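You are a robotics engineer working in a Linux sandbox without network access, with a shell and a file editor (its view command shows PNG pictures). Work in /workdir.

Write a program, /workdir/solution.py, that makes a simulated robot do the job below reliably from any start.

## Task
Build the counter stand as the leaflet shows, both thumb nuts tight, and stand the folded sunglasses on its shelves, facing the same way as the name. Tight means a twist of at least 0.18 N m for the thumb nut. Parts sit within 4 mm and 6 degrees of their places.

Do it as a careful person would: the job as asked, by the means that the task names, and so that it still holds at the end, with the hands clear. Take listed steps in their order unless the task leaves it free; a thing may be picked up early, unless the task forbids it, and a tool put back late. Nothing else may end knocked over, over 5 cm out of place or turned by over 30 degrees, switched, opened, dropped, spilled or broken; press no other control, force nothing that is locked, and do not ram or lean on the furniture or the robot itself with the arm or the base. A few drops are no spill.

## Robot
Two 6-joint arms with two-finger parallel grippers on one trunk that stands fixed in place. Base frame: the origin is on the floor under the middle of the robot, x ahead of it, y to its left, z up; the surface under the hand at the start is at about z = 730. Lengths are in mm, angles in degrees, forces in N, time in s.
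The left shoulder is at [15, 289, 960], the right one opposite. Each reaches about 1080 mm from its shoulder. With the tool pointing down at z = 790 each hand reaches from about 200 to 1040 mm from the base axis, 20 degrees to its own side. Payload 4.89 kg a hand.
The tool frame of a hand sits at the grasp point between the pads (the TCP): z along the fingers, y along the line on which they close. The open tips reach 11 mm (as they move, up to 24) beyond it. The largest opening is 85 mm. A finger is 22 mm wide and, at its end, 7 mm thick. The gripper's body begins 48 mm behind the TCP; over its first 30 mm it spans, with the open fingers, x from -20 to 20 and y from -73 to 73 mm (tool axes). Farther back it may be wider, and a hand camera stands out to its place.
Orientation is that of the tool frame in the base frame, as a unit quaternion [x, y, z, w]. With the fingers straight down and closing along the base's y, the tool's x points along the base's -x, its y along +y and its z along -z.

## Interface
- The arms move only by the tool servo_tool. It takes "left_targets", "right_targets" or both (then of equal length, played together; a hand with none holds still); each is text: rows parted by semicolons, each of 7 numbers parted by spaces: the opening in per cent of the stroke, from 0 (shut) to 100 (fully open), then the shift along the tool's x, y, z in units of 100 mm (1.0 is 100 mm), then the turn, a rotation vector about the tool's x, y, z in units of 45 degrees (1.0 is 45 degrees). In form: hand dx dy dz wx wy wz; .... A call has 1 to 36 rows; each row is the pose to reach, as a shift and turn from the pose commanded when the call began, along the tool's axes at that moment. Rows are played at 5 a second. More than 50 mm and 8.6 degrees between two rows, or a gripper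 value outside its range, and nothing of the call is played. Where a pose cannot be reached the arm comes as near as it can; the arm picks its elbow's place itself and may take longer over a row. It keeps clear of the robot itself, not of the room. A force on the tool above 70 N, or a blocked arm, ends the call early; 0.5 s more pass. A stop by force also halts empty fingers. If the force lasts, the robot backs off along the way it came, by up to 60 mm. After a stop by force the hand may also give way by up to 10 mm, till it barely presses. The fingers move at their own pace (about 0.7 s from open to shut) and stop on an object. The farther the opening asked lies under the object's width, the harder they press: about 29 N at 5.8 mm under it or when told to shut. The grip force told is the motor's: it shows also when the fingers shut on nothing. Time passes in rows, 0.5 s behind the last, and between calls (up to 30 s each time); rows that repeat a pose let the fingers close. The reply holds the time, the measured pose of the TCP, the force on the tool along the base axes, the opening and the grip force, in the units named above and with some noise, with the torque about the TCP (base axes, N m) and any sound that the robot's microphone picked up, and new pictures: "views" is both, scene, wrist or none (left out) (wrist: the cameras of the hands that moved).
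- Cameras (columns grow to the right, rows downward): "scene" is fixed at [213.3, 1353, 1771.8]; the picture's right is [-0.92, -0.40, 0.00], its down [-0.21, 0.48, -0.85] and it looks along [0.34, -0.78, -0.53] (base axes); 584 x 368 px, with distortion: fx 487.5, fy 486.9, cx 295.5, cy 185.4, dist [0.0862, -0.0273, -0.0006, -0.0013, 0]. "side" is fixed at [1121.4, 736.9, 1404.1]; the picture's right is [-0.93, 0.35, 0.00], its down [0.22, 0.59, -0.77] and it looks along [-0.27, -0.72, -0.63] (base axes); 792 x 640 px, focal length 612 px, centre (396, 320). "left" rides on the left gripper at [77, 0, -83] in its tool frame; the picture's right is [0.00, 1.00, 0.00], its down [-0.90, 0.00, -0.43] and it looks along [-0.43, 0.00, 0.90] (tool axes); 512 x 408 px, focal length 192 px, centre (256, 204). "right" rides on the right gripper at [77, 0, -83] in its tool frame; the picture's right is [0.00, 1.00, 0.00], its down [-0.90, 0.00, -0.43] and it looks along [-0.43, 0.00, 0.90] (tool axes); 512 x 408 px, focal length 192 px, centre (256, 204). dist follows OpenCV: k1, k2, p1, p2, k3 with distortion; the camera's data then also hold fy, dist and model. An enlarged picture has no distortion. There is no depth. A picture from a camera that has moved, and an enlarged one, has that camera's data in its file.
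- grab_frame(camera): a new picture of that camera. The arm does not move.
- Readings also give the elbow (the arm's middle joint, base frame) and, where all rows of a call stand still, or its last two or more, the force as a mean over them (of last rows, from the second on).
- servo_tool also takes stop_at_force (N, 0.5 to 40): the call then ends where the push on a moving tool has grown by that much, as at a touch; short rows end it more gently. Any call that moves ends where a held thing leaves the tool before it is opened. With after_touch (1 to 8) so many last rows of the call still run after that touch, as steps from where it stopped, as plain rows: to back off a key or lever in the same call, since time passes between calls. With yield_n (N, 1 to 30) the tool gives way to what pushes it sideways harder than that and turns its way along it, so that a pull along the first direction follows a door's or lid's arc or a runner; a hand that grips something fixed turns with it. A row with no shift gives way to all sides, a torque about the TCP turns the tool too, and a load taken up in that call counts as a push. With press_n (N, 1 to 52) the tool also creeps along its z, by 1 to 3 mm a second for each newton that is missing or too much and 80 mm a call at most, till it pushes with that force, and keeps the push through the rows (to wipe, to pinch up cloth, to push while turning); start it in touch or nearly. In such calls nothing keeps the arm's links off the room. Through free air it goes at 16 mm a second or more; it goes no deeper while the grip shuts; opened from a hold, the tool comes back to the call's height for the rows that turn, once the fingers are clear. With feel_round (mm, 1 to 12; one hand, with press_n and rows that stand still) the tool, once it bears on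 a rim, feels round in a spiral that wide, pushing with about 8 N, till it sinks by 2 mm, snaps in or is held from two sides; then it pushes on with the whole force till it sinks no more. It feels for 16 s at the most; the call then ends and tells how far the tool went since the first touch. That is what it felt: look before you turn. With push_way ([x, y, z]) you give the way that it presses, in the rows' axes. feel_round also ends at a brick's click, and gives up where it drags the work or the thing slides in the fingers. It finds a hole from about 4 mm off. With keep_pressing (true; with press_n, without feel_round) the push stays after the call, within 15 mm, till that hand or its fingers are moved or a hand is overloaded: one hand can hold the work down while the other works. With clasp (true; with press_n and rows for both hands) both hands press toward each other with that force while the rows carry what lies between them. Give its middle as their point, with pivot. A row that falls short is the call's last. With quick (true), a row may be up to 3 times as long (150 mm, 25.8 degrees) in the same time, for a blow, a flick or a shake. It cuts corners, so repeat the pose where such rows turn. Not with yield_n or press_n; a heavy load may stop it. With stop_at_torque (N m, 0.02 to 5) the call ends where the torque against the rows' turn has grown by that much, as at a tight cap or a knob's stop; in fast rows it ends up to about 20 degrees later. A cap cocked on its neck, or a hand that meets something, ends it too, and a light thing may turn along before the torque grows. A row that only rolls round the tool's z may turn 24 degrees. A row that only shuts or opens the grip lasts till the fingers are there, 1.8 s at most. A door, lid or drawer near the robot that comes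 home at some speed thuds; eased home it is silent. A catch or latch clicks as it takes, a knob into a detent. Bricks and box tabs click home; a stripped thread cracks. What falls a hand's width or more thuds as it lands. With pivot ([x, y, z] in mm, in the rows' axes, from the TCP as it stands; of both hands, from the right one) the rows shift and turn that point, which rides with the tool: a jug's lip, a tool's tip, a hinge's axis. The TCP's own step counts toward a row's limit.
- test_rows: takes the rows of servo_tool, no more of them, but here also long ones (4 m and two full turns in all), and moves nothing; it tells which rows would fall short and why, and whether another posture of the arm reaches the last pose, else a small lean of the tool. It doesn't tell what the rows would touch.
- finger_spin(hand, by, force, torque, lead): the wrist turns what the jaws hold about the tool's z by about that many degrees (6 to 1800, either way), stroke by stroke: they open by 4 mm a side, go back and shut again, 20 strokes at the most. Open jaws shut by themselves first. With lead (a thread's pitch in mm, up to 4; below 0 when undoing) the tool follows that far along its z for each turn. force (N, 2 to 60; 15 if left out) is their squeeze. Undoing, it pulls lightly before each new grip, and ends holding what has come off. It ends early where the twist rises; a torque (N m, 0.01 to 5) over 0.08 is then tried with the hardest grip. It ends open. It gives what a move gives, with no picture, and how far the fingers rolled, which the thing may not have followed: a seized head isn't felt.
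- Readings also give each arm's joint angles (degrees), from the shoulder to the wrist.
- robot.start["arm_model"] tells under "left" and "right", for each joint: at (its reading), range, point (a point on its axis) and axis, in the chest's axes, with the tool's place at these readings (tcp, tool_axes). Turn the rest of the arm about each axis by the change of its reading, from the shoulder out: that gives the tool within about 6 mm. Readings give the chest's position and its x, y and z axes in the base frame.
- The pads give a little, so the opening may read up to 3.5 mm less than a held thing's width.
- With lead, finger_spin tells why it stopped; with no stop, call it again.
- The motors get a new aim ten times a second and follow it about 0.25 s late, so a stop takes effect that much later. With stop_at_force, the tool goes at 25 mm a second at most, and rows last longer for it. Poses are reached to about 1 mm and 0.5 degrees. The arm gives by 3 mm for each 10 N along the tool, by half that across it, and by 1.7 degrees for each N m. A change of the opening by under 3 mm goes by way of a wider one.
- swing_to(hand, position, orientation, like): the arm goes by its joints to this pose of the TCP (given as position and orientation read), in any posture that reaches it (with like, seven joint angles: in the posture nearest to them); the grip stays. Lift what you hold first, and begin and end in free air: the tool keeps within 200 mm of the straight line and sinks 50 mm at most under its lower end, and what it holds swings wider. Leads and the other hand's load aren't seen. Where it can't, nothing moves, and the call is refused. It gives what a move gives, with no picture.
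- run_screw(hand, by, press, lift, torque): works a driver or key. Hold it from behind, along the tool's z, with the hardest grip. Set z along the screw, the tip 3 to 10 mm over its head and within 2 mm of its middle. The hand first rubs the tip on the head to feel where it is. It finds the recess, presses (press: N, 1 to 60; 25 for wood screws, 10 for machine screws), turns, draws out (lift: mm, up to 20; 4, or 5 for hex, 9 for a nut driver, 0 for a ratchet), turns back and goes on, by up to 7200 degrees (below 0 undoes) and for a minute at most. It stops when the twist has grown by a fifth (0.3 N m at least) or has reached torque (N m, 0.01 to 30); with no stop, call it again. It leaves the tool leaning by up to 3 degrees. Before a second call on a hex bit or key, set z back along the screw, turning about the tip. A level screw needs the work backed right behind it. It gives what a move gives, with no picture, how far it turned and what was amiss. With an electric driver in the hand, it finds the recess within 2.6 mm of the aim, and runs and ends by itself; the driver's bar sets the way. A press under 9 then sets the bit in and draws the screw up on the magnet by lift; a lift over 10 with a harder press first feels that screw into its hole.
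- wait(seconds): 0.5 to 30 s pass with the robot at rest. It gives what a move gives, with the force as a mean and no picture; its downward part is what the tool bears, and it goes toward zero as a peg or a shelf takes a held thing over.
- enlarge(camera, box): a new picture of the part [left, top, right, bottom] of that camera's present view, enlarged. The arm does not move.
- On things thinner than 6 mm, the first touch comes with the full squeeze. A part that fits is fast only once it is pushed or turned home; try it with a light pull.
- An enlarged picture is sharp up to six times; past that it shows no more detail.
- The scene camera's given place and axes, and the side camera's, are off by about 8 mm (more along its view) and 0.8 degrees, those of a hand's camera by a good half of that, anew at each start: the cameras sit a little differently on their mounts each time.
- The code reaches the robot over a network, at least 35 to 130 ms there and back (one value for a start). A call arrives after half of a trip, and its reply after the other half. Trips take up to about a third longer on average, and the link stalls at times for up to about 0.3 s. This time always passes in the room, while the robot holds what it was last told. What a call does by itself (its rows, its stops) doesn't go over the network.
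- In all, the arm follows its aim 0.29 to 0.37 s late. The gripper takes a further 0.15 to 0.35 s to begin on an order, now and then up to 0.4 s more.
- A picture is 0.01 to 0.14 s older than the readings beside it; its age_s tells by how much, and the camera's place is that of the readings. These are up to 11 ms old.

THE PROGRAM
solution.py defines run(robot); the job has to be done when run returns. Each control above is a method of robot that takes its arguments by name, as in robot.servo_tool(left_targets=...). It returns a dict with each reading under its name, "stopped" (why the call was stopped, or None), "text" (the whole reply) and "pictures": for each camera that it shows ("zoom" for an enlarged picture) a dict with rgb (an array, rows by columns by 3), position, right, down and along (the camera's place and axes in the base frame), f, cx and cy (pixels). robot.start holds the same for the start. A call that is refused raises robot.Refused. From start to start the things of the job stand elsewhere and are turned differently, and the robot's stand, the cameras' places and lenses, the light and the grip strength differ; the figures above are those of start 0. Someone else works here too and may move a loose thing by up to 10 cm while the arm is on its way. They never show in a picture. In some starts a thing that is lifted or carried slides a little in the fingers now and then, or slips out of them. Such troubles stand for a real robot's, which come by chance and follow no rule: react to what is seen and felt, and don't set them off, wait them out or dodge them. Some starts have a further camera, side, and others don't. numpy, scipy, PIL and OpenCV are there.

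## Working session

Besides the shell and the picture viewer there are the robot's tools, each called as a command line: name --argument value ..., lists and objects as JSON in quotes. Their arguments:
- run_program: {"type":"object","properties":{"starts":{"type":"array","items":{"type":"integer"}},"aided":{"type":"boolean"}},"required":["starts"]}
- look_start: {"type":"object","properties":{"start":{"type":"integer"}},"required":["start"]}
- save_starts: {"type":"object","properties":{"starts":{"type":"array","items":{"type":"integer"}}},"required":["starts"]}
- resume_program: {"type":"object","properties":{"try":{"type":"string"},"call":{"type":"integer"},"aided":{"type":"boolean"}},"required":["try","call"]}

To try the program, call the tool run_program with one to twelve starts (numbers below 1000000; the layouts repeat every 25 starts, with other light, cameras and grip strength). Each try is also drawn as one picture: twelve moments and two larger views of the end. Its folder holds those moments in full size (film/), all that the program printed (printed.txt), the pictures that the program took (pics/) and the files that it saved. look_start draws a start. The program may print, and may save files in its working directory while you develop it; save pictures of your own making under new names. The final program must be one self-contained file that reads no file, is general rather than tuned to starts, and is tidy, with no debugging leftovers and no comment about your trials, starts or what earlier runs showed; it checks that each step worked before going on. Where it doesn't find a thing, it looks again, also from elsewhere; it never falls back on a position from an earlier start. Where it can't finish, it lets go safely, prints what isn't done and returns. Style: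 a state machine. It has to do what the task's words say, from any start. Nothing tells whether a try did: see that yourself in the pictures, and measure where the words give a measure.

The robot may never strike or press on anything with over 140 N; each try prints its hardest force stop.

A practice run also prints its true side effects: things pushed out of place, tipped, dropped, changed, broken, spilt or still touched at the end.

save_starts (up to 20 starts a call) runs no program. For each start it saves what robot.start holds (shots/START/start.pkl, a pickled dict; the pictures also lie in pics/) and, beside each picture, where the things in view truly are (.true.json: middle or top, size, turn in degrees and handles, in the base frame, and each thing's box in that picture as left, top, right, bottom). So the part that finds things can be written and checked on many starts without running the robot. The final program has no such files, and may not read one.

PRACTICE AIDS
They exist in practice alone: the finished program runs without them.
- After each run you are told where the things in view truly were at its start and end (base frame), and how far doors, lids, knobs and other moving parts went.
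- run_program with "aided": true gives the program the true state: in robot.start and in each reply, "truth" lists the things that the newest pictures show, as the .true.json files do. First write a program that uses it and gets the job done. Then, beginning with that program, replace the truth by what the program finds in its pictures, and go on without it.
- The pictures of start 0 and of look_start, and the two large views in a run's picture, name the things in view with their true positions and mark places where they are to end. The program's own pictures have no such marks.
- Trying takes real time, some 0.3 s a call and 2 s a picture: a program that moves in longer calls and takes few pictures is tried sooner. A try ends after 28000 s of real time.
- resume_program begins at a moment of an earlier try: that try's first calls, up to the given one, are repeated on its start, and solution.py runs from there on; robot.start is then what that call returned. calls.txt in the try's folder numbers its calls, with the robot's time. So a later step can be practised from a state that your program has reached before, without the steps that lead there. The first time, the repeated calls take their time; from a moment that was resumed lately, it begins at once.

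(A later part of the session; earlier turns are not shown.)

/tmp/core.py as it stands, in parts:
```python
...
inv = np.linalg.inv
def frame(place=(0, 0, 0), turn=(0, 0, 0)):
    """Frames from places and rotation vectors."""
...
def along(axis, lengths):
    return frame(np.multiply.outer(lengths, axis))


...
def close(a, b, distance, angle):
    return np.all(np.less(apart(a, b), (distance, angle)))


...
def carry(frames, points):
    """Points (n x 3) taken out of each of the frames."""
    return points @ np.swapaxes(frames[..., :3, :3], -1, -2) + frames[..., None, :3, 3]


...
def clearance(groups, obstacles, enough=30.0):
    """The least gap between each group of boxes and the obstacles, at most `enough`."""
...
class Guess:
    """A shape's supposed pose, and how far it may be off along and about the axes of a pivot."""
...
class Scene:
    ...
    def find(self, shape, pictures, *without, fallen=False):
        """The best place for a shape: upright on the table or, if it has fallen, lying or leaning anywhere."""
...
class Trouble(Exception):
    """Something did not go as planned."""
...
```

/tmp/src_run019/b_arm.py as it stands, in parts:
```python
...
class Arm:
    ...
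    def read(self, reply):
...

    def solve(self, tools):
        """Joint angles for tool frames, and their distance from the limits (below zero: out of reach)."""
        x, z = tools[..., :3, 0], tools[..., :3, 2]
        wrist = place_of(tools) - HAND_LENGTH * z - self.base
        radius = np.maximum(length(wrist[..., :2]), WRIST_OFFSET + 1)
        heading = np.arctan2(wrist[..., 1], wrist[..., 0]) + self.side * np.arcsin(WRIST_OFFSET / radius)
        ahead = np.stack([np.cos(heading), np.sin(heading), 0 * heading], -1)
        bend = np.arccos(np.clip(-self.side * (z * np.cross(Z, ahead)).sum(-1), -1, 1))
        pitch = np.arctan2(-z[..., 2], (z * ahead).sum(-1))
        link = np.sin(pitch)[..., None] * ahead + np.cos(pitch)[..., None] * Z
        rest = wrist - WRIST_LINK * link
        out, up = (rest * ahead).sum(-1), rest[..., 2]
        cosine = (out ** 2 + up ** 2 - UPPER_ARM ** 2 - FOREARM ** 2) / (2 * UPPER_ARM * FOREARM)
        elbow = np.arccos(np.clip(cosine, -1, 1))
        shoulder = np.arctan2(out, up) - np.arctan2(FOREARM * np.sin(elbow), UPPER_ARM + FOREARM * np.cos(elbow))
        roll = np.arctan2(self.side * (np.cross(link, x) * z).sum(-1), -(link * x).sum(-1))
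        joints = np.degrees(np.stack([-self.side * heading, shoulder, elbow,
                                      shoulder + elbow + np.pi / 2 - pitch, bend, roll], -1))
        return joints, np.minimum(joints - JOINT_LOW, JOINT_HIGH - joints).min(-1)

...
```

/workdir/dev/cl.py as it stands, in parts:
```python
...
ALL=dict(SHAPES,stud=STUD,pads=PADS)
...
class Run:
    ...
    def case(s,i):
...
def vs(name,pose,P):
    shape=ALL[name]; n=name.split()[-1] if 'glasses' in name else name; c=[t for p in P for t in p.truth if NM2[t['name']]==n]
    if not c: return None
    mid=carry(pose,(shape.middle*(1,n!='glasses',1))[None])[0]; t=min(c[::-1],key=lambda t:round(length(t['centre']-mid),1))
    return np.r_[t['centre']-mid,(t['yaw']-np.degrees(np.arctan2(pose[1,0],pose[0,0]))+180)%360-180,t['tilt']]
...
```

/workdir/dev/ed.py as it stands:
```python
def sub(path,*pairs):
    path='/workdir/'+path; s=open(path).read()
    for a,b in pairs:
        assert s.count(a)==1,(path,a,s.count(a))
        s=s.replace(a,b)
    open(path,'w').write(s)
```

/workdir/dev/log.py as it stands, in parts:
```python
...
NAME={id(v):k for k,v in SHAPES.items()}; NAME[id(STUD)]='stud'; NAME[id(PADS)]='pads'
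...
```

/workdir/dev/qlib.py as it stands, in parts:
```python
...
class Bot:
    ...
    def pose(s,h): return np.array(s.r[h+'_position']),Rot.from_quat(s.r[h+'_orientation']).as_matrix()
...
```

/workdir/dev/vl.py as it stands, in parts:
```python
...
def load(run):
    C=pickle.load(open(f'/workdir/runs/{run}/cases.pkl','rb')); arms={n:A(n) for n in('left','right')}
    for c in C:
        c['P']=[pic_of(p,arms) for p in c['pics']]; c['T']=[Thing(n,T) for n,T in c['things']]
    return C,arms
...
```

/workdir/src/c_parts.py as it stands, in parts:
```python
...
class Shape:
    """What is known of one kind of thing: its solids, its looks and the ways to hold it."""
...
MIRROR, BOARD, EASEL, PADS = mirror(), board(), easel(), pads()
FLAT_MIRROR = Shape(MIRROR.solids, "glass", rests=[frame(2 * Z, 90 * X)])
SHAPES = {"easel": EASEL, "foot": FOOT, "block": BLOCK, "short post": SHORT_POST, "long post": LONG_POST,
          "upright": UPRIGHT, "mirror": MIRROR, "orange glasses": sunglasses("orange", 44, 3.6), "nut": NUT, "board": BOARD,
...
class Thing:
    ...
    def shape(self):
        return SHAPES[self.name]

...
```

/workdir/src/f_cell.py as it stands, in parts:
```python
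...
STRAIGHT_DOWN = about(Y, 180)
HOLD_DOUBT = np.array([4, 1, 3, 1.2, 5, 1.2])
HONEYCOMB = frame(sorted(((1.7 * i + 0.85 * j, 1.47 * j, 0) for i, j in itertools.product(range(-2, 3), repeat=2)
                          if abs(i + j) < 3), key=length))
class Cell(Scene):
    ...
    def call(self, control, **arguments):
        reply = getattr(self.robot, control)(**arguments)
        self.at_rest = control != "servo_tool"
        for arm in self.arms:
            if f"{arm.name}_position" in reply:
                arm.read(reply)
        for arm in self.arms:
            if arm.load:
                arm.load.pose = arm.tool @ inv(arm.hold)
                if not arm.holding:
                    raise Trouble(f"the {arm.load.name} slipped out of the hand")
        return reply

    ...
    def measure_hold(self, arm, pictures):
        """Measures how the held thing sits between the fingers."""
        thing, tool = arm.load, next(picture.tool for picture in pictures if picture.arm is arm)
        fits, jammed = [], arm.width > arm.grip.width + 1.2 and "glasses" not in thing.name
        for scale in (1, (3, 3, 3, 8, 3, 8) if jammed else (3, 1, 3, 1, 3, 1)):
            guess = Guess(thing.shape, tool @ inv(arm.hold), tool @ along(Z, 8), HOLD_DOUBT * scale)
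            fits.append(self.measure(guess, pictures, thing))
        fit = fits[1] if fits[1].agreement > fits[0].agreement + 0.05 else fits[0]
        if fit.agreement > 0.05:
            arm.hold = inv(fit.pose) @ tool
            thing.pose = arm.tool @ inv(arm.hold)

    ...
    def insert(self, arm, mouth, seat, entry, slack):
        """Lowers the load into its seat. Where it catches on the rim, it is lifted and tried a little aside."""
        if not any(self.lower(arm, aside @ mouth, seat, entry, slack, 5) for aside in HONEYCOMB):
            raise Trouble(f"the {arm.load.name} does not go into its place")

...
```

```bash
cd /workdir && cat dev/log.py dev/lg.sh; cat dev/t9.py; sed -n 1,200p dev/fake.py
```

```text
import pickle,time,traceback,builtins,sys
np.set_printoptions(precision=1,suppress=True,linewidth=190)
NM={'concrete foot':'foot','drilled block':'block','grooved upright':'upright','long maple post':'long post','short maple post':'short post','mirror panel':'mirror','name board':'board','small shelf':'shelf','thumb nut':'nut','sample sunglasses':'glasses'}
NAME={id(v):k for k,v in SHAPES.items()}; NAME[id(STUD)]='stud'; NAME[id(PADS)]='pads'
class Dev(Job):
    truth=[]; cases=[]; pics={}; t=0; state=''; notes=[]; quiet=False
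    def work(self):
        for n in 'survey align_cameras choose identify approach slide take carry_on put_down put_back hand_over mount tighten release inspect search recover give_up'.split():
            def wrap(f,n=n):
                def g():
                    self.state=n; c0=time.process_time()
                    if n not in('choose','carry_on'): print('%4.0f %s %s'%(self.t,n.upper(),self.step.name if self.step else ''))
                    if n in('put_back','slide','search','recover','give_up'): self.notes.append('%.0f %s %s'%(self.t,n,self.step.name if self.step else ''))
                    try: return f()
                    except (Trouble,self.robot.Refused) as e: self.notes.append('%.0f %s: %s'%(self.t,n,str(e)[:90])); raise
                    finally:
                        p=self.plan
                        if n in('choose','carry_on') and p: print('     plan',self.step.name,p.arm.name,p.action,'%.1f'%p.cost,'spot',p.grip.spot,'w',p.grip.width,'skew %.0f'%length(turn_of(p.grip.skew)),'lean %.0f'%np.degrees(np.arccos(np.clip(-p.grip.tool[2,2],-1,1))),'cpu %.0f'%(time.process_time()-c0))
                        if n in('survey','align_cameras'): print('     cam',[a.errors.round(2).tolist() for a in self.arms],'foot',[t.pose[:3,3] for t in self.named('foot')],len(self.things))
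                g.__name__=n; return g
            setattr(self,n,wrap(getattr(self,n)))
        super().work()
    def call(self,control,**a):
        R=self.robot; me=self
        class P:
            Refused=R.Refused
            def __getattr__(s,k):
                def f(**a):
                    r=getattr(R,k)(**a); me.t=r.get('t',me.t)
                    if k=='servo_tool': me.last=r['text']
                    if r.get('pictures') and r.get('truth') is not None: me.truth=[t for t in r['truth'] if t['name'] in NM]
                    h='left' if 'left_targets' in a else 'right'
                    snd=[l for l in r['text'].split('\n') if 'heard' in l]
                    if snd: me.notes.append('%.0f %s %s'%(me.t,me.state,snd[0]))
                    if r.get('stopped') or snd or 'press_n' in a or (me.state=='tighten' and 'stop_at_torque' in a):
                        A=me.arms[h=='right']; z=''
                        if me.step and me.state in('mount','tighten') and A.hold is not None:
                            T=frame(r[h+'_position'],np.degrees(Rotation.from_quat(r[h+'_orientation']).as_rotvec())); d=inv(me.seat(me.step))@T@inv(A.hold if A.load else A.grip.tool); z='at %s %.0f'%(place_of(d),turn_of(d)[2])
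                        print('       >',(r.get('stopped') or '-').split('hand): ')[-1][:48],*snd,z,'F',np.array(r[h+'_force']),'tz',r[h+'_torque'][2],'w',r[h+'_gripper_width'],r[h+'_finger_force'],{k:v for k,v in a.items() if k.startswith(('stop','press'))})
                    return r
                return f
        self.robot=P()
        try: return super().call(control,**a)
        finally: self.robot=R
    def look(self,arm,points,margin=.12):
        p=super().look(arm,points,margin); p.n=len(self.pics); p.truth=self.truth
        self.pics[p.n]=dict(png=cv2.imencode('.png',p.rgb)[1],arm=arm.name,screens=p.screens,mount=p.tool@CAMERA_MOUNT,focal=p.focal,centre=p.centre,truth=self.truth,t=self.t,new=True)
        return p
    def travel(self,arm,tool,opening=None):
        try: super().travel(arm,tool,opening)
        except Trouble as e:
            if 'arrive' in str(e): print('     ARRIVE',apart(arm.tool,tool),arm.joints,arm.solve(tool)[0],[l for l in self.last.split('\n') if not l.startswith(('left_','right_','chest'))])
            raise
    def clasp(self,arm,thing,grip):
        try: super().clasp(arm,thing,grip)
        finally: print('     clasp w',arm.width,arm.squeeze,'F',arm.force)
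    def vs(self,shape,pose,pictures):
        n=NAME[id(shape)].replace('orange ','').replace('white ',''); c=[t for p in pictures for t in p.truth if NM[t['name']]==n]
        if not c: return ''
        mid=carry(pose,(shape.middle*(1,n!='glasses',1))[None])[0]; t=min(c[::-1],key=lambda t:round(length(t['centre']-mid),1))
        return '| true %s yaw %.0f tilt %d'%((t['centre']-mid),(t['yaw']-np.degrees(np.arctan2(pose[1,0],pose[0,0]))+180)%360-180,t['tilt'])
    def keep(self,kind,shape,pictures,without,fit,**kw):
        self.cases.append(dict(kind=kind,state=self.state,t=self.t,shape=NAME[id(shape)],pics=[p.n for p in pictures],things=[(t.name,t.pose.copy(),t in without) for t in self.things],
            cams={a.name:(a.errors.copy(),a.table_tone) for a in self.arms},outline=self.table_outline,fit=dict(fit.__dict__),**kw))
        return '     #%d %s %s q%.2f a%.2f s%.2f'%(len(self.cases)-1,kind,NAME[id(shape)],fit.quality,fit.agreement,fit.sight)
    def measure(self,guess,pictures,*without):
        f=super().measure(guess,pictures,*without); d=inv(guess.pivot)@f.pose@inv(guess.pose)@guess.pivot
        s=self.keep('measure',guess.shape,pictures,without,f,guess=(guess.pose,guess.pivot,guess.doubt))
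        if self.state not in('survey','align_cameras'): print(s,'shift',place_of(d),turn_of(d),self.vs(guess.shape,f.pose,pictures))
        return f
    def find(self,shape,pictures,*without,**kw):
        f=super().find(shape,pictures,*without,**kw); print(self.keep('find',shape,pictures,without,f,**kw),'at',place_of(f.pose),'up',f.pose[2,:3],self.vs(shape,f.pose,pictures)); return f
    def calibrate(self,pictures):
        ok=super().calibrate(pictures)
        if not self.named('foot'): print('     no foot'); return ok
        self.keep('calibrate',FOOT,pictures,[],Fit(self.foot.pose)); print('     calibrated',ok,self.vs(FOOT,self.foot.pose,pictures)); return ok
    def markings(self,*a):
        v=super().markings(*a); print('     markings %.2f'%v); return v
def run(robot):
    j=Dev(robot)
    try: j.work()
    except Exception: print(traceback.format_exc()[-1500:])
    pickle.dump((j.cases,j.pics),open('cases.pkl','wb'))
    import resource
    print(' '*2000+'\nt=%.0f done %d/12 rss %d cpu %.0f'%(j.t,len(j.done),resource.getrusage(0).ru_maxrss/1024,time.process_time()),*j.notes[:22],sep='\n')
#!/bin/bash
grep -v '^\.$' /workdir/runs/$1/printed.txt | grep -v '^ *$' | grep -v stop_at_torque | cut -c1-170
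from cl import *
for run,ids in(('019_start7',[101,105]),('018_start43',[97,99,103,105]),('018_start32',[101,103,107])):
    R=Run(run)
    for i in ids:
        S,g,P,wo=R.case(i); t0=time.time(); o=S.scan
        def sc(views,without,rest,levels,tilt=0):
            f=o(views,without,rest,levels,tilt); print('      ',views[0].shape is MIRROR,rest[2,:3].round(),tilt,'q%.2f a%.2f s%.2f w%.2f'%(f.quality,f.agreement,f.sight,f.worth),vs('mirror',f.pose,P)); return f
        #S.scan=sc
        f=S.find(MIRROR,P,*wo,fallen=True)
        print(run,i,len(P),'q%.2f a%.2f s%.2f w%.2f'%(f.quality,f.agreement,f.sight,f.worth),f.pose[:3,3],f.pose[2,:3],vs('mirror',f.pose,P),'%.0fs'%(time.time()-t0),flush=True)
"""kinematic stand-in robot with mocked vision, to catch errors before a real run"""
import sys; sys.path[:0]=['/workdir','/workdir/dev']
import os,pickle,numpy as np,importlib,io,contextlib
import off
import solution as S
class Fake:
    class Refused(Exception): pass
    def __init__(s,n,slip=None):
        s.start=pickle.load(open(f'/workdir/shots/{n}/start.pkl','rb')); s.r={k:v for k,v in s.start.items() if k not in('pictures','arm_model')}; s.n=0; s.r['text']=''
        s.T={h:S.Arm(h,s.start).tool for h in('left','right')}; s.W=[(t.name,t.pose) for t in off.things(n)]+[('easel',S.frame((1020,265,730),(0,0,-92)))]; s.turned=0; s.w={}; s.slip=slip; s.worst=99
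    def servo_tool(s,left_targets=None,right_targets=None,**k):
        j=s.job; h='left' if left_targets else 'right'; arm=j.arms[h=='right']; R=np.array([[float(x) for x in r.split()] for r in (left_targets or right_targets).split(';')]); assert len(R)<=36
        F=np.concatenate([[np.eye(4)],S.frame(R[:,1:4]*100,R[:,4:]*45)]); d,a=S.apart(F[:-1],F[1:]); q=3 if k.get('quick') else 1; assert d.max()<=50*q and a.max()<=8.6*q,(d.max(),a.max())
        m=arm.solve(s.T[h]@F)[1].min()
        if m<-.5: print('   !! margin %.1f in'%m,j.state)
        if arm.load:
            x=S.carry(s.T[h]@F@S.inv(arm.hold),arm.load.shape.middle[None])[:,0,0]; key=S.STEPS.index(j.step); s.lo=getattr(s,'lo',{})
            if x.min()<min(670,j.origin.pose[0,3]-10): s.lo[key]=int(min(x.min(),s.lo.get(key,999)))
        s.T[h]=s.T[h]@F[-1]; s.r['t']+=.2*len(R)+.7; s.n+=1; s.r['stopped']=None; o=R[-1,0]*.85
        if arm.load and k.get('stop_at_force',99)<7:
            floor=j.seat(j.step)[2,3]+6*(j.step.name=='nut') if j.state=='mount' else j.origin.pose[2,3] if j.state in('put_back','give_up') else 730
            z=(s.T[h]@S.inv(arm.hold))[2,3]
            if z<floor: s.T[h][2,3]+=floor-z; s.r['stopped']='force'
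        if 'stop_at_torque' in k:
            s.turned+=a.sum()
            if s.turned>1800: s.r['stopped']='torque'
        elif j.state!='tighten': s.turned=0
        if j.state in('take','tighten'): s.w[h]=j.plan.grip.width
        if j.state=='hand_over' and arm is not j.plan.arm: s.w[h]=j.plan.next_grip.width
        if s.slip and arm.load and j.state=='mount' and j.step.name==s.slip: s.slip=None; s.w[h]=0; s.r['stopped']='left the tool'
        w=s.w.get(h,0); s.r[h+'_gripper_width']=max(o,w); s.r[h+'_finger_force']=float(np.clip(5*(w-o),0,29))
        s.r[h+'_position']=s.T[h][:3,3].copy(); s.r[h+'_orientation']=S.Rotation.from_matrix(s.T[h][:3,:3]).as_quat()
        s.r[h+'_joint angles']=np.insert(arm.solve(s.T[h])[0],2,0)
        return dict(s.r)
    def wait(s,seconds): s.r['t']+=seconds; return dict(s.r,stopped=None)
    def enlarge(s,camera,box):
        C=s.T[camera]@S.CAMERA_MOUNT; s.pics=getattr(s,'pics',0)+1
        return dict(text='',stopped=None,pictures={'zoom':dict(rgb=np.zeros((40,50,3),np.uint8),position=C[:3,3],right=C[:3,0],down=C[:3,1],along=C[:3,2],f=300,cx=256,cy=204)})
def find(self,shape,pictures,*w,**k):
    for n,p in f.W:
        if S.SHAPES[n] is shape and not any(t.name==n and np.allclose(t.pose,p) for t in self.things): return S.Fit(p,1,.7,1)
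    return S.Fit(np.eye(4))
def measure(self,g,p,*w):
    ok=self.state!='survey' or any(S.SHAPES[n] is g.shape and S.apart(q,g.pose)[0]<5 for n,q in f.W)
    return S.Fit(g.pose,1,.7 if ok else -.3,1)
def table(self,p): self.table_front=600.; self.discover('easel',p); self.table_outline=S.cv2.convexHull(np.float32([(600,-720),(1300,-720),(1300,520),(600,520)]))
S.Scene.find=find; S.Scene.measure=measure; S.Scene.find_table=table; S.Scene.calibrate=lambda s,p:bool(s.named('foot')) or not s.things.append(S.Thing('foot',dict(f.W)['foot']))
S.Scene.find_pads=lambda s,p:None
S.Scene.markings=lambda s,b,pose,p: 1. if np.allclose(pose,b.pose) else 0.
os.chdir('/tmp')
for n in eval(sys.argv[1]):
    f=Fake(n,*sys.argv[2:3]); f.job=j=S.Dev(f); j.notes=[]; j.cases=[]; j.pics={}; out=io.StringIO(); t0=S.time.time()
    with contextlib.redirect_stdout(out):
        try: j.work()
        except Exception: j.notes.append(S.traceback.format_exc()[-1200:])
    open(f'/tmp/fake{n}.txt','w').write(out.getvalue())
    print(n,'done',len(j.done),'t %.0f calls %d pics %d cpu %.0f'%(f.r['t'],f.n,f.pics,S.time.time()-t0),j.notes[:6],getattr(f,'lo',0),[l for l in out.getvalue().split('\n') if '!!' in l][:4],flush=True)
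```

```bash
cd /workdir && dev/lg.sh 021_start0 | sed -n 14,75p | cut -c1-150
```

```text
     calibrated True | true [-0.3 -0.1 -0.1] yaw -0 tilt 0
     cam [[0.08, -1.99, -7.03, -0.29, 0.29, 0.36], [0.75, 0.98, 0.84, -0.22, -0.28, 0.36]] foot [array([ 832.3, -103.9,  730.1])] 15
     plan short post right seat 0.1 spot (0, 0, 56) w 18 skew 0 lean 15 cpu 0
 136 APPROACH short post
     #34 measure short post q0.94 a0.84 s0.66 shift [1.  0.6 0.5] [-0.2 -0.   0.2] | true [ 0.3  0.4 -0. ] yaw -0 tilt 0
 152 TAKE short post
     #35 measure short post q0.95 a0.81 s0.68 shift [-0.2  0.3 -0.3] [-0.2  0.  -0.1] | true [-0.   0.2  0.2] yaw -0 tilt 0
     clasp w 18.0 28.8 F [-0.4 -0.6  0.8]
     plan short post right seat 0.0 spot (0, 0, 56) w 18 skew 0 lean 15 cpu 0
 165 MOUNT short post
     #36 measure short post q0.93 a0.83 s1.64 shift [-0.4  0.   0.3] [ 0.1 -0.4  0.4] | true [ 0.6 -0.6 -0.1] yaw 90 tilt 1
     #37 measure short post q0.93 a0.83 s1.64 shift [-0.4  0.   0.3] [ 0.1 -0.4  0.4] | true [ 0.6 -0.6 -0.1] yaw 90 tilt 1
     #38 measure foot q0.96 a0.80 s0.81 shift [0.1 0.3 0.1] [-0. -0.  0.] | true [-0.1 -0.3 -0.2] yaw -0 tilt 0
       > the force on the tool changed by as much as was  at [0.3 0.4 0.2] 0 F [ 2.1 -0.3  1. ] tz -0.05 w 18.0 29.3 {'stop_at_force': 5}
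 190 RELEASE short post
     #39 measure short post q0.95 a0.85 s1.38 shift [0.3 0.4 0.2] [ 0.1 -0.2 -0.6] | true [-0.4 -0.2  0.2] yaw 90 tilt 0
     plan long post right seat 0.1 spot (0, 0, 111) w 18 skew 0 lean 15 cpu 0
 201 APPROACH long post
     #40 measure long post q0.98 a0.86 s0.67 shift [0.9 0.9 0. ] [-0.3 -0.   0.3] | true [ 0.2  0.  -0. ] yaw -1 tilt 0
 208 TAKE long post
     #41 measure long post q0.98 a0.76 s0.69 shift [-0.   0.1 -0.3] [-0.1  0.   0.2] | true [ 0.  -0.   0.3] yaw -1 tilt 0
     clasp w 17.9 28.9 F [-1.   0.1 -0.7]
     plan long post right seat 0.0 spot (0, 0, 111) w 18 skew 0 lean 15 cpu 0
 220 MOUNT long post
     #42 measure long post q0.96 a0.81 s1.62 shift [ 0.2 -0.1  0.1] [-0.6 -0.4 -0.6] | true [0.  0.1 0.7] yaw -91 tilt 0
     #43 measure long post q0.96 a0.81 s1.62 shift [ 0.3 -0.1  0.1] [-0.6 -0.4 -0.5] | true [0.  0.1 0.7] yaw -91 tilt 0
     #44 measure foot q0.97 a0.67 s1.23 shift [ 0.1  0.6 -0.4] [ 0.   0.  -0.1] | true [ 0.3 -0.4  0.3] yaw -0 tilt 0
       > the force on the tool changed by as much as was  at [ 1.1  0.9 26.1] -0 F [0.6 0.  0.2] tz -0.02 w 11.0 28.5 {'stop_at_force': 5}
       > - at [ 1.1  0.9 26. ] -0 F [-0.3  1.   7.8] tz 0.0 w 11.0 29.0 {'press_n': 8}
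       > the force on the tool changed by as much as was  at [ 1.6  1.5 26. ] -0 F [-0.1 -0.1  0.8] tz -0.01 w 10.7 29.2 {'stop_at_force': 5}
       > - at [ 1.3  1.4 25.9] 0 F [ 0.  -0.7  6.4] tz 0.02 w 10.7 28.6 {'press_n': 8}
       > the force on the tool changed by as much as was  at [-1.6  0.2 26. ] 0 F [0.4 0.6 0.3] tz 0.02 w 10.7 28.9 {'stop_at_force': 5}
       > - at [-1.7 -0.  25.9] -0 F [-1.4  0.3  8.3] tz 0.06 w 10.7 28.6 {'press_n': 8}
       > the force on the tool changed by as much as was  at [ 2.1  0.8 26.1] -0 F [-0.5 -1.4  0.9] tz 0.02 w 10.7 29.1 {'stop_at_force': 5}
       > - at [ 2.2  0.7 25.9] -0 F [-0.8 -1.1  7.9] tz 0.04 w 10.7 28.7 {'press_n': 8}
       > the force on the tool changed by as much as was  at [-1.1 -1.4 26.2] -0 F [-1.   0.5  0.3] tz 0.04 w 11.4 29.2 {'stop_at_force': 5}
       > - at [-1.1 -1.3 25.9] 0 F [-1.5  0.   7.3] tz 0.04 w 11.4 28.5 {'press_n': 8}
       > the force on the tool changed by as much as was  at [-0.5  2.3 26.5] -0 F [ 0.7 -0.2  1.2] tz -0.03 w 11.2 29.0 {'stop_at_force': 5}
       > - at [-0.6  2.2 26.3] 0 F [1.6 1.2 6.2] tz 0.02 w 11.2 28.6 {'press_n': 8}
       > the force on the tool changed by as much as was  at [ 1.1 -1.7 26.2] -0 F [-0.7  0.1  0.9] tz 0.02 w 11.3 28.6 {'stop_at_force': 5}
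       > - at [ 0.9 -1.7 26.1] -0 F [-1.2  0.   6.2] tz 0.02 w 11.3 28.9 {'press_n': 8}
       > the force on the tool changed by as much as was  at [ 3.4  1.9 26.2] -0 F [ 0.6 -1.7  0.2] tz 0.04 w 11.2 28.5 {'stop_at_force': 5}
       > - at [ 3.4  1.8 26.1] -0 F [ 0.4 -1.9  6.2] tz 0.08 w 11.2 28.3 {'press_n': 8}
       > the force on the tool changed by as much as was  at [-3.  -0.6 28.1] 0 F [ 0.1  0.6 -3.8] tz 0.04 w 11.3 28.3 {'stop_at_force': 5}
       > - at [-2.9 -1.  26.3] 0 F [-1.3  1.6  8. ] tz 0.05 w 11.3 28.2 {'press_n': 8}
       > the force on the tool changed by as much as was  at [ 1.2  3.8 29. ] 0 F [ 1.6 -0.3 -2.6] tz 0.03 w 11.3 28.8 {'stop_at_force': 5}
       > - at [ 1.9  3.  26.1] 0 F [ 1.9 -2.4  6.3] tz 0.02 w 11.3 28.8 {'press_n': 8}
       > the force on the tool changed by as much as was  at [-2.7  2.  26.5] -0 F [ 1.   0.6 -2.5] tz 0.09 w 11.3 28.9 {'stop_at_force': 5}
       > - at [-2.3  1.7 26.2] -0 F [1.3 0.7 6.7] tz 0.06 w 11.3 28.3 {'press_n': 8}
       > the force on the tool changed by as much as was  at [ 3.2 -1.1 26.4] -0 F [-0.7 -0.8  0.5] tz 0.05 w 11.2 29.0 {'stop_at_force': 5}
       > - at [ 3.1 -1.2 26.2] -0 F [-1.4 -0.8  8.3] tz 0.01 w 11.2 28.3 {'press_n': 8}
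       > the force on the tool changed by as much as was  at [-1.3 -2.3 26.5] -0 F [-0.6  1.3  0.5] tz -0.01 w 11.2 29.0 {'stop_at_force': 5}
       > - at [-1.2 -2.4 26.3] 0 F [-1.6  2.2  8.2] tz 0.07 w 11.2 28.6 {'press_n': 8}
       > the force on the tool changed by as much as was  at [ 2.7  2.8 26.4] -0 F [0.8 0.5 2.2] tz 0.06 w 11.1 28.3 {'stop_at_force': 5}
       > - at [ 2.6  2.9 26.3] -0 F [ 1.4 -1.5  6.7] tz 0.03 w 11.1 28.5 {'press_n': 8}
       > the force on the tool changed by as much as was  at [-3.1  0.5 29.8] 0 F [-0.4  1.1 -1.3] tz 0.01 w 10.7 28.9 {'stop_at_force': 5}
       > - at [-3.1  0.6 27. ] -0 F [0.3 1.8 6. ] tz 0.11 w 10.7 29.5 {'press_n': 8}
       > the force on the tool changed by as much as was  at [ 4.5  0.6 26.6] 0 F [-0.9 -0.5  0.1] tz 0.05 w 11.0 28.9 {'stop_at_force': 5}
       > - at [ 4.3  0.4 26.5] 0 F [ 0.1 -0.8  6.9] tz 0.02 w 11.0 28.7 {'press_n': 8}
       > the force on the tool changed by as much as was  at [-3.2 -2.1 29.9] 0 F [-1.6  1.  -1.9] tz 0.0 w 11.2 28.8 {'stop_at_force': 5}
       > - at [-3.1 -2.  26.6] 0 F [-0.9  1.4  7.4] tz -0.01 w 11.2 28.3 {'press_n': 8}
       > - at [-3.1 -2.  26.6] 0 F [-2.3  2.   8.4] tz 0.03 w 11.2 28.5 {'press_n': 8}
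```

```bash
cd /workdir && cp -r src /tmp/src_run021 && cat > /tmp/e1.py <<'EOF'
import sys; sys.path.insert(0,'/workdir/dev')
from ed import sub
sub('src/c_parts.py',('''FLAT_MIRROR = Shape(MIRROR.solids, "glass", rests=[frame(2 * Z, 90 * X)])
''','''FLAT_MIRROR, HELD_MIRROR = Shape(MIRROR.solids, "glass", rests=[frame(2 * Z, 90 * X)]), Shape(MIRROR.solids, None)
'''))
sub('src/f_cell.py',('''        fits, jammed = [], arm.width > arm.grip.width + 1.2 and "glasses" not in thing.name
        for scale in (1, (3, 3, 3, 8, 3, 8) if jammed else (3, 1, 3, 1, 3, 1)):
            guess = Guess(thing.shape, tool @ inv(arm.hold), tool @ along(Z, 8), HOLD_DOUBT * scale)
''','''        shape, doubt = (HELD_MIRROR, PANEL_DOUBT) if thing.shape is MIRROR else (thing.shape, HOLD_DOUBT)
        fits, jammed = [], arm.width > arm.grip.width + 1.2 and "glasses" not in thing.name
        for scale in (1, (3, 3, 3, 8, 3, 8) if jammed else (3, 1, 3, 1, 3, 1)):
            guess = Guess(shape, tool @ inv(arm.hold), tool @ along(Z, 8), doubt * scale)
'''),('''HOLD_DOUBT = np.array([4, 1, 3, 1.2, 5, 1.2])
''','''HOLD_DOUBT, PANEL_DOUBT = np.array([(4, 1, 3, 1.2, 5, 1.2), (4, 0.4, 3, 0.4, 5, 0.4)])
'''),('''        self.at_rest = control != "servo_tool"
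        for arm in self.arms:
            if f"{arm.name}_position" in reply:
                arm.read(reply)
        for arm in self.arms:
            if arm.load:
                arm.load.pose = arm.tool @ inv(arm.hold)
                if not arm.holding:
                    raise Trouble(f"the {arm.load.name} slipped out of the hand")
''','''        self.at_rest, widths = control != "servo_tool", [arm.width for arm in self.arms]
        for arm in self.arms:
            if f"{arm.name}_position" in reply:
                arm.read(reply)
        for arm, width in zip(self.arms, widths):
            if arm.load:
                arm.load.pose = arm.tool @ inv(arm.hold)
                if not arm.holding:
                    raise Trouble(f"the {arm.load.name} slipped out of the hand")
                if abs(arm.width - width) > 4:
                    arm.follow_slide()
                    raise Trouble(f"the {arm.load.name} has slid in the hand")
'''))
sub('src/b_arm.py',('''    def solve(self, tools):''','''    def follow_slide(self):
        """Takes the load to have slid to a grip near by that is as wide as the fingers now stand, if there is one."""
        for grip in self.load.shape.grips:
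            if abs(grip.width - self.width) < 2 and close(grip.tool, self.hold, 45, 8):
                self.grip, self.hold = grip, grip.tool
                return

    def solve(self, tools):'''))
sub('dev/log.py',("NAME[id(PADS)]='pads'","NAME[id(PADS)]='pads'; NAME[id(HELD_MIRROR)]='mirror'"))
EOF
python3 /tmp/e1.py && ./build.sh && cd dev && cat vl.py | head -30 && cat > /tmp/cnt.py <<'EOF'
import pickle,glob
for r in sorted(glob.glob('/workdir/runs/01[5-9]_start*')+glob.glob('/workdir/runs/02*_start*')):
    try: C,_=pickle.load(open(r+'/cases.pkl','rb'))
    except Exception: continue
    I=[(i,c['shape'][:5],len(c['pics'])) for i,c in enumerate(C) if c['kind']=='find' and c.get('fallen')]
    if I: print(r.split('/')[-1],I)
EOF
python3 /tmp/cnt.py
```

```text
from off import *
import types
from mont import mont
SHAPE=SHAPES
class A:
    def __init__(s,n): s.name=n; s.errors=np.zeros(6); s.load=None; s.landmarks=[]; s.table_tone=np.zeros(3,np.float32)
def pic_of(p,arms):
    m=p['mount']; arms[p['arm']].tool=m@inv(CAMERA_MOUNT); return Picture(dict(rgb=cv2.imdecode(p['png'],1),position=m[:3,3],right=m[:3,0],down=m[:3,1],along=m[:3,2],f=p['focal'],cx=p['centre'][0]+.5,cy=p['centre'][1]+.5),arms[p['arm']],p['screens'])
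def load(run):
    C=pickle.load(open(f'/workdir/runs/{run}/cases.pkl','rb')); arms={n:A(n) for n in('left','right')}
    for c in C:
        c['P']=[pic_of(p,arms) for p in c['pics']]; c['T']=[Thing(n,T) for n,T in c['things']]
    return C,arms
def solids(T,*wo): return np.concatenate([np.zeros((0,4,4))]+[t.pose@t.shape.solids for t in T if t not in wo])
def draw(pic,items,k=1.0,g=.7,boxes=None,crop=None,label=None):
    im=cv2.resize((255*(pic.rgb[:,:,::-1]/255.)**g).astype(np.uint8),None,fx=k,fy=k,interpolation=cv2.INTER_CUBIC)
    for shape,pose,*col in items:
        w=showing(shape.edges,place_of(inv(pose)@pic.camera)); P=carry(pose,shape.edges[:,0])
        hid=hidden(place_of(pic.camera),P,np.concatenate([pose@shape.solids]+([pic.screens,boxes] if boxes is not None else [])))
        for u,ww in zip(((pic.project(P)+.5)*k-.5)[~hid],w[~hid]):
            if ww>0 and abs(u).max()<5000: cv2.circle(im,tuple(np.round(u*16).astype(int)),10,col[0] if col else ((0,255,0) if ww>.7 else (255,255,0)),-1,cv2.LINE_AA,4)
    if crop:
        u=pic.project(carry(items[0][1],items[0][0].corners))*k; lo=np.clip(u.min(0)-crop,0,None).astype(int); hi=(u.max(0)+crop).astype(int); im=im[lo[1]:hi[1],lo[0]:hi[0]].copy()
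    if label: cv2.putText(im,label,(3,14),0,.5,(0,255,255),1)
    return im
import os
def cal(run):
    C,arms=load(run); T=C[0]['T']; foot=[t for t in T if t.name=='foot'][0]
    f=f'/tmp/cal_{run}.pkl'
    for n,a in arms.items():
015_start5 [(62, 'nut', 2), (64, 'nut', 4), (117, 'orang', 2), (119, 'orang', 4)]
015_start8 [(53, 'shelf', 2), (55, 'shelf', 4), (61, 'shelf', 2), (63, 'shelf', 4), (81, 'nut', 2), (83, 'nut', 4), (89, 'nut', 2), (91, 'nut', 4)]
016_start14 [(61, 'shelf', 2), (63, 'shelf', 4)]
016_start4 [(82, 'nut', 2), (84, 'nut', 4)]
018_start32 [(101, 'mirro', 2), (103, 'mirro', 4), (107, 'mirro', 2), (109, 'mirro', 4), (113, 'mirro', 2), (115, 'mirro', 4)]
018_start35 [(116, 'orang', 2), (118, 'orang', 4), (127, 'orang', 2), (129, 'orang', 4), (138, 'orang', 2), (140, 'orang', 4), (149, 'orang', 2), (151, 'orang', 4), (160, 'orang', 2), (162, 'orang', 4), (171, 'orang', 2), (175, 'orang', 10), (179, 'orang', 18)]
018_start43 [(97, 'mirro', 2), (99, 'mirro', 4), (103, 'mirro', 2), (105, 'mirro', 4), (109, 'mirro', 2), (111, 'mirro', 4)]
018_start47 [(51, 'shelf', 2), (53, 'shelf', 4)]
018_start48 [(102, 'board', 2), (104, 'board', 4), (122, 'white', 2), (124, 'white', 4), (128, 'white', 2), (130, 'white', 4)]
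019_start2 [(39, 'short', 2), (43, 'short', 10), (47, 'short', 18)]
019_start7 [(43, 'short', 2), (45, 'short', 4), (57, 'long ', 2), (59, 'long ', 4), (71, 'uprig', 2), (73, 'uprig', 4), (101, 'mirro', 2), (105, 'mirro', 10), (109, 'mirro', 18)]
020_start73 [(60, 'shelf', 2), (62, 'shelf', 4), (117, 'orang', 2), (119, 'orang', 4)]
021_start0 [(68, 'mirro', 2), (72, 'mirro', 10), (74, 'mirro', 4), (78, 'mirro', 2), (80, 'mirro', 4), (84, 'mirro', 2), (86, 'mirro', 4)]
021_start11 [(64, 'mirro', 2), (66, 'mirro', 4), (70, 'mirro', 2), (72, 'mirro', 4), (76, 'mirro', 2), (78, 'mirro', 4), (82, 'mirro', 10), (84, 'mirro', 4)]
021_start43 [(63, 'uprig', 2), (65, 'uprig', 4), (69, 'uprig', 10), (71, 'uprig', 4), (91, 'mirro', 2), (93, 'mirro', 4), (97, 'mirro', 2), (99, 'mirro', 4), (103, 'mirro', 2), (105, 'mirro', 4), (109, 'mirro', 2), (111, 'mirro', 4)]
021_start7 [(66, 'mirro', 2), (68, 'mirro', 4), (72, 'mirro', 2), (74, 'mirro', 4), (78, 'mirro', 2), (80, 'mirro', 4), (99, 'mirro', 2), (101, 'mirro', 4), (107, 'mirro', 2), (109, 'mirro', 4)]
```

```bash
cd /workdir/dev && cat > t15.py <<'EOF'
from cl import *
import glob
half=int(sys.argv[1]); out=[]
runs=[r.split('/')[-1] for r in sorted(glob.glob('/workdir/runs/01[5-9]_start*')+glob.glob('/workdir/runs/02*_start*'))]
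jobs=[]
for run in runs:
    try: C,_=pickle.load(open(f'/workdir/runs/{run}/cases.pkl','rb'))
    except Exception: continue
    I=[i for i,c in enumerate(C) if c['kind']=='find' and c.get('fallen') and len(c['pics'])<=10]
    if run=='018_start35': I=I[:2]
    if I: jobs.append((run,I))
for run,I in jobs[half::2]:
    R=Run(run)
    for i in I:
        S,g,P,wo=R.case(i); name=R.C[i]['shape']; cands=[]; cr=S.credible; sc=S.scan; cur={}
        def scan(views,without,rest,levels,tilt=0):
            cur['tilt']=tilt; cur['n']=cur.get('n',0)+1; return sc(views,without,rest,levels,tilt)
        def cred(shape,fit,without):
            ok=cr(shape,fit,without); e=vs(name,fit.pose,P)
            cands.append(dict(q=fit.quality,a=fit.agreement,s=fit.sight,ok=bool(ok),tilt=cur['tilt'],n=cur['n'],e=e,pose=fit.pose,rim=shape is MIRROR)); return ok
        S.scan,S.credible=scan,cred
        try: S.find(ALL[name],P,*wo,fallen=True)
        except Exception as x: print(run,i,x); continue
        out.append((run,i,name,len(P),cands)); pickle.dump(out,open(f'/tmp/t15_{half}.pkl','wb'))
EOF
(python3 t15.py 0 > /tmp/t15a.txt 2>&1 &) ; time python3 t15.py 1 > /tmp/t15b.txt 2>&1; cat /tmp/t15a.txt /tmp/t15b.txt | tail
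```

```text
Still running in the background as job /tmp/bash_jobs.1000/baa1fd053ee4 (pid 13131).
```

```bash
cd /workdir/dev && pgrep -af t15; cat > t16.py <<'EOF'
import pickle,numpy as np
np.set_printoptions(precision=0,suppress=True,linewidth=200)
D=sum((pickle.load(open(f'/tmp/t15_{h}.pkl','rb')) for h in(0,1)),[])
def err(c): return np.inf if c['e'] is None else np.linalg.norm(c['e'][:3])
def worth(c): return c['a']*min(2*c['s'],1)
def pick(C,key,margin):
    C=[c for c in C if c['ok']]
    b=[max([c for c in C if (c['tilt']>0)==t],key=key,default=None) for t in(False,True)]
    if not b[0] or not b[1]: return b[0] or b[1]
    return b[1] if key(b[1])>key(b[0])+margin else b[0]
R={'old':(worth,.06),'s/(s+1)':(lambda c:c['a']*c['s']/(c['s']+1),.04),'s/(s+2)':(lambda c:c['a']*c['s']/(c['s']+2),.03),'q':(lambda c:c['a']*c['q']*c['s']/(c['s']+1),.03)}
tot={k:0 for k in R}
for run,i,name,n,C in sorted(D,key=lambda d:d[:2]):
    P={k:pick(C,*v) for k,v in R.items()}; best=min(C,key=err,default=None)
    E={k:(err(p) if p else np.inf) for k,p in P.items()}
    for k in R: tot[k]+=E[k]<8
    if max(E.values())>8: print(run[1:],i,name[:6],n,' '.join('%4.0f'%e for e in E.values()),'| best',best and '%.0f ok%d q%.2f a%.2f s%.1f'%(err(best),best['ok'],best['q'],best['a'],best['s']),'| new',P['q'] and 'q%.2f a%.2f s%.1f'%(P['q']['q'],P['q']['a'],P['q']['s']))
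print(len(D),tot)
EOF
python3 t16.py
```

```text
15_start8 53 shelf 2    1    3    3    9 | best 1 ok1 q0.85 a0.77 s2.2 | new q0.87 a0.82 s2.2
15_start8 81 nut 2    2    2    2   18 | best 2 ok1 q0.87 a0.69 s2.0 | new q0.83 a0.73 s2.0
18_start32 101 mirror 2   64   64   64   64 | best 12 ok0 q0.96 a0.74 s1.0 | new q0.98 a0.76 s1.5
18_start32 103 mirror 4  162  162  162  162 | best 10 ok0 q0.50 a0.24 s1.7 | new q0.73 a0.25 s0.2
18_start32 107 mirror 2  inf  inf  inf  inf | best 9 ok0 q1.00 a0.67 s0.6 | new None
18_start32 109 mirror 4  220  220  220  220 | best 4 ok0 q0.73 a0.57 s1.8 | new q0.73 a0.51 s1.0
18_start32 113 mirror 2   59   59   59   59 | best 14 ok0 q0.97 a0.65 s0.1 | new q0.94 a0.73 s0.2
18_start32 115 mirror 4   49   49   49   49 | best 7 ok0 q1.00 a0.63 s0.2 | new q1.00 a0.83 s0.2
18_start43 103 mirror 2  inf  inf  inf  inf | best 32 ok0 q0.94 a0.75 s0.2 | new None
18_start43 105 mirror 4  inf  inf  inf  inf | best 38 ok0 q0.65 a0.61 s0.3 | new None
18_start43 109 mirror 2   15   15   15   15 | best 15 ok1 q0.98 a0.66 s0.4 | new q0.98 a0.66 s0.4
18_start43 111 mirror 4   40   40   40   40 | best 40 ok1 q0.79 a0.36 s1.0 | new q0.79 a0.36 s1.0
19_start2 39 short  2  759  759  759  759 | best 757 ok1 q0.70 a0.12 s0.2 | new q0.67 a0.02 s0.4
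19_start2 43 short  10  inf  inf  inf  inf | best 809 ok0 q0.78 a-0.08 s0.2 | new None
21_start0 68 mirror 2  342  342  342  342 | best 12 ok0 q0.76 a0.73 s2.2 | new q0.72 a0.03 s0.6
21_start11 66 mirror 4  116  116  116  116 | best 12 ok0 q0.74 a0.35 s3.7 | new q0.93 a0.67 s0.3
21_start11 70 mirror 2  249  249  249  249 | best 109 ok1 q0.72 a0.21 s0.2 | new q0.79 a0.52 s0.4
21_start11 72 mirror 4  129  129  129  129 | best 68 ok0 q0.52 a0.13 s2.0 | new q0.72 a0.46 s0.6
21_start11 76 mirror 2  219    3    3    3 | best 3 ok1 q0.79 a0.52 s1.8 | new q0.79 a0.52 s1.8
21_start11 78 mirror 4  inf  inf  inf  inf | best 6 ok0 q0.76 a0.53 s1.7 | new None
21_start11 82 mirror 10  261    2    2    2 | best 2 ok1 q0.81 a0.46 s7.1 | new q0.81 a0.46 s7.1
21_start11 84 mirror 4  258    5    5    5 | best 5 ok1 q0.86 a0.51 s1.8 | new q0.86 a0.51 s1.8
21_start7 68 mirror 4  262  262  262  262 | best 5 ok0 q0.87 a0.86 s5.2 | new q0.66 a0.40 s1.0
65 {'old': np.int64(44), 's/(s+1)': np.int64(47), 's/(s+2)': np.int64(47), 'q': np.int64(45)}
```

```bash
cd /workdir/dev && pkill -f t15.py; cat > t17.py <<'EOF'
from cl import *
D=sum((pickle.load(open(f'/tmp/t15_{h}.pkl','rb')) for h in(0,1)),[])
def err(c): return np.inf if c['e'] is None else np.linalg.norm(c['e'][:3])
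last=None
for run,i,name,n,C in sorted(D,key=lambda d:d[:2]):
    if name!='mirror': continue
    if last!=run: R=Run(run); last=run
    S,g,P,wo=R.case(i)
    for c in C:
        if err(c)<15:
            near=[(t.name,round(float(clearance(c['pose']@MIRROR.solids,t.pose@t.shape.solids,5)),1)) for t in S.things if t not in wo]
            print(run[1:],i,'ok%d rim%d t%d e%.0f q%.2f a%.2f s%.1f'%(c['ok'],c['rim'],c['tilt'],err(c),c['q'],c['a'],c['s']),'low %.0f'%(carry(c['pose'],MIRROR.corners)[:,2].min()-730),'tilt %.0f/%.0f'%(np.degrees(np.arccos(abs(c['pose'][2,1]))),c['e'][4]),'dz %.0f'%c['e'][2],[x for x in near if x[1]<4])
EOF
python3 t17.py
```

```text
import 2.6
18_start32 101 ok0 rim1 t0 e12 q0.96 a0.74 s1.0 low 26 tilt 90/0 dz 10 [('upright', -6.5), ('upright', -1.8), ('foot', -10.2)]
18_start32 103 ok0 rim1 t0 e11 q0.76 a0.50 s2.0 low 36 tilt 90/0 dz -0 [('upright', -10.8), ('foot', 0.1)]
18_start32 103 ok0 rim1 t0 e10 q0.50 a0.24 s1.7 low 36 tilt 90/0 dz 6 [('upright', -5.0), ('upright', -4.9), ('foot', 0.1)]
18_start32 103 ok0 rim1 t20 e13 q0.66 a0.40 s2.2 low 35 tilt 89/0 dz 1 [('upright', -10.7), ('foot', -1.3)]
18_start32 107 ok0 rim1 t20 e9 q1.00 a0.67 s0.6 low 30 tilt 88/0 dz 3 [('upright', -12.0), ('upright', 0.3), ('foot', -6.2)]
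18_start32 109 ok0 rim1 t0 e4 q0.73 a0.57 s1.8 low 36 tilt 90/0 dz -0 [('upright', -9.9), ('upright', -0.6), ('foot', 0.1)]
18_start32 109 ok0 rim1 t20 e7 q0.89 a0.61 s2.1 low 35 tilt 89/0 dz 0 [('upright', -11.7), ('upright', 1.6), ('foot', -0.7)]
18_start32 113 ok0 rim1 t0 e14 q0.97 a0.65 s0.1 low 26 tilt 90/0 dz 10 [('upright', 1.9), ('upright', -7.9), ('foot', -10.2)]
18_start32 115 ok0 rim1 t0 e7 q1.00 a0.63 s0.2 low 36 tilt 90/0 dz -0 [('upright', 0.6), ('upright', -10.7), ('foot', 0.1)]
18_start43 97 ok1 rim0 t0 e2 q0.85 a0.81 s2.4 low 26 tilt nan/90 dz 0 [('block', -0.0)]
18_start43 97 ok0 rim1 t20 e15 q0.46 a0.35 s1.4 low 6 tilt 27/90 dz -7 [('block', -19.6)]
18_start43 97 ok1 rim0 t20 e5 q0.84 a0.78 s2.1 low 24 tilt 0/90 dz 1 [('block', -1.6)]
18_start43 99 ok1 rim0 t0 e2 q0.86 a0.80 s2.4 low 26 tilt 0/90 dz 0 [('block', -0.0)]
18_start43 99 ok1 rim0 t20 e2 q0.94 a0.81 s2.4 low 24 tilt 2/90 dz -1 [('block', -1.6)]
19_start7 101 ok0 rim1 t0 e11 q0.59 a0.35 s1.7 low 0 tilt 90/90 dz -7 []
19_start7 101 ok1 rim1 t0 e1 q0.88 a0.58 s1.8 low 0 tilt 90/90 dz -0 []
19_start7 101 ok1 rim1 t20 e14 q0.81 a0.55 s1.7 low -1 tilt 87/90 dz -10 []
19_start7 105 ok0 rim1 t0 e7 q0.46 a0.34 s3.3 low 0 tilt 90/90 dz -7 []
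19_start7 105 ok1 rim1 t0 e1 q0.80 a0.62 s3.4 low 0 tilt 90/90 dz -0 []
19_start7 105 ok1 rim1 t20 e2 q0.85 a0.63 s3.4 low -1 tilt 90/90 dz -0 []
21_start0 68 ok0 rim0 t20 e12 q0.76 a0.73 s2.2 low -14 tilt 13/80 dz 10 [('nut', -9.9), ('white glasses', -8.1), ('foot', -1.2)]
21_start11 64 ok1 rim0 t20 e3 q0.89 a0.39 s2.5 low -5 tilt 17/78 dz 3 [('foot', -2.2)]
21_start11 66 ok0 rim0 t20 e12 q0.74 a0.35 s3.7 low -6 tilt 13/78 dz 12 [('foot', -24.2)]
21_start11 76 ok1 rim0 t20 e3 q0.79 a0.52 s1.8 low -5 tilt 17/78 dz 3 [('foot', -3.2)]
21_start11 78 ok0 rim0 t20 e6 q0.76 a0.53 s1.7 low -6 tilt 16/78 dz 5 [('easel', 3.8), ('foot', -6.4)]
21_start11 82 ok1 rim0 t20 e2 q0.81 a0.46 s7.1 low -4 tilt 17/78 dz 2 [('foot', -1.3)]
21_start11 84 ok1 rim0 t20 e5 q0.86 a0.51 s1.8 low -5 tilt 16/78 dz 4 [('easel', 3.4), ('foot', -4.0)]
21_start7 66 ok1 rim0 t20 e1 q0.90 a0.85 s2.6 low -1 tilt 16/90 dz -0 [('block', -2.4)]
21_start7 68 ok0 rim0 t20 e5 q0.87 a0.86 s5.2 low -4 tilt 16/90 dz 4 [('block', -6.9)]
21_start7 72 ok1 rim0 t0 e1 q0.67 a0.75 s2.8 low 0 tilt 0/90 dz 0 []
21_start7 72 ok1 rim0 t20 e3 q0.88 a0.81 s2.8 low -7 tilt 3/90 dz 3 []
21_start7 74 ok1 rim0 t0 e1 q0.66 a0.69 s5.3 low 0 tilt 0/90 dz 0 []
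21_start7 74 ok1 rim0 t20 e2 q0.86 a0.73 s5.3 low -4 tilt 2/90 dz 2 []/workdir/dev/t17.py:12: RuntimeWarning: invalid value encountered in arccos
  print(run[1:],i,'ok%d rim%d t%d e%.0f q%.2f a%.2f s%.1f'%(c['ok'],c['rim'],c['tilt'],err(c),c['q'],c['a'],c['s']),'low %.0f'%(carry(c['pose'],MIRROR.corners)[:,2].min()-730),'tilt %.0f/%.0f'%(np.degrees(np.arccos(abs(c['pose'][2,1]))),c['e'][4]),'dz %.0f'%c['e'][2],[x for x in near if x[1]<4])
```

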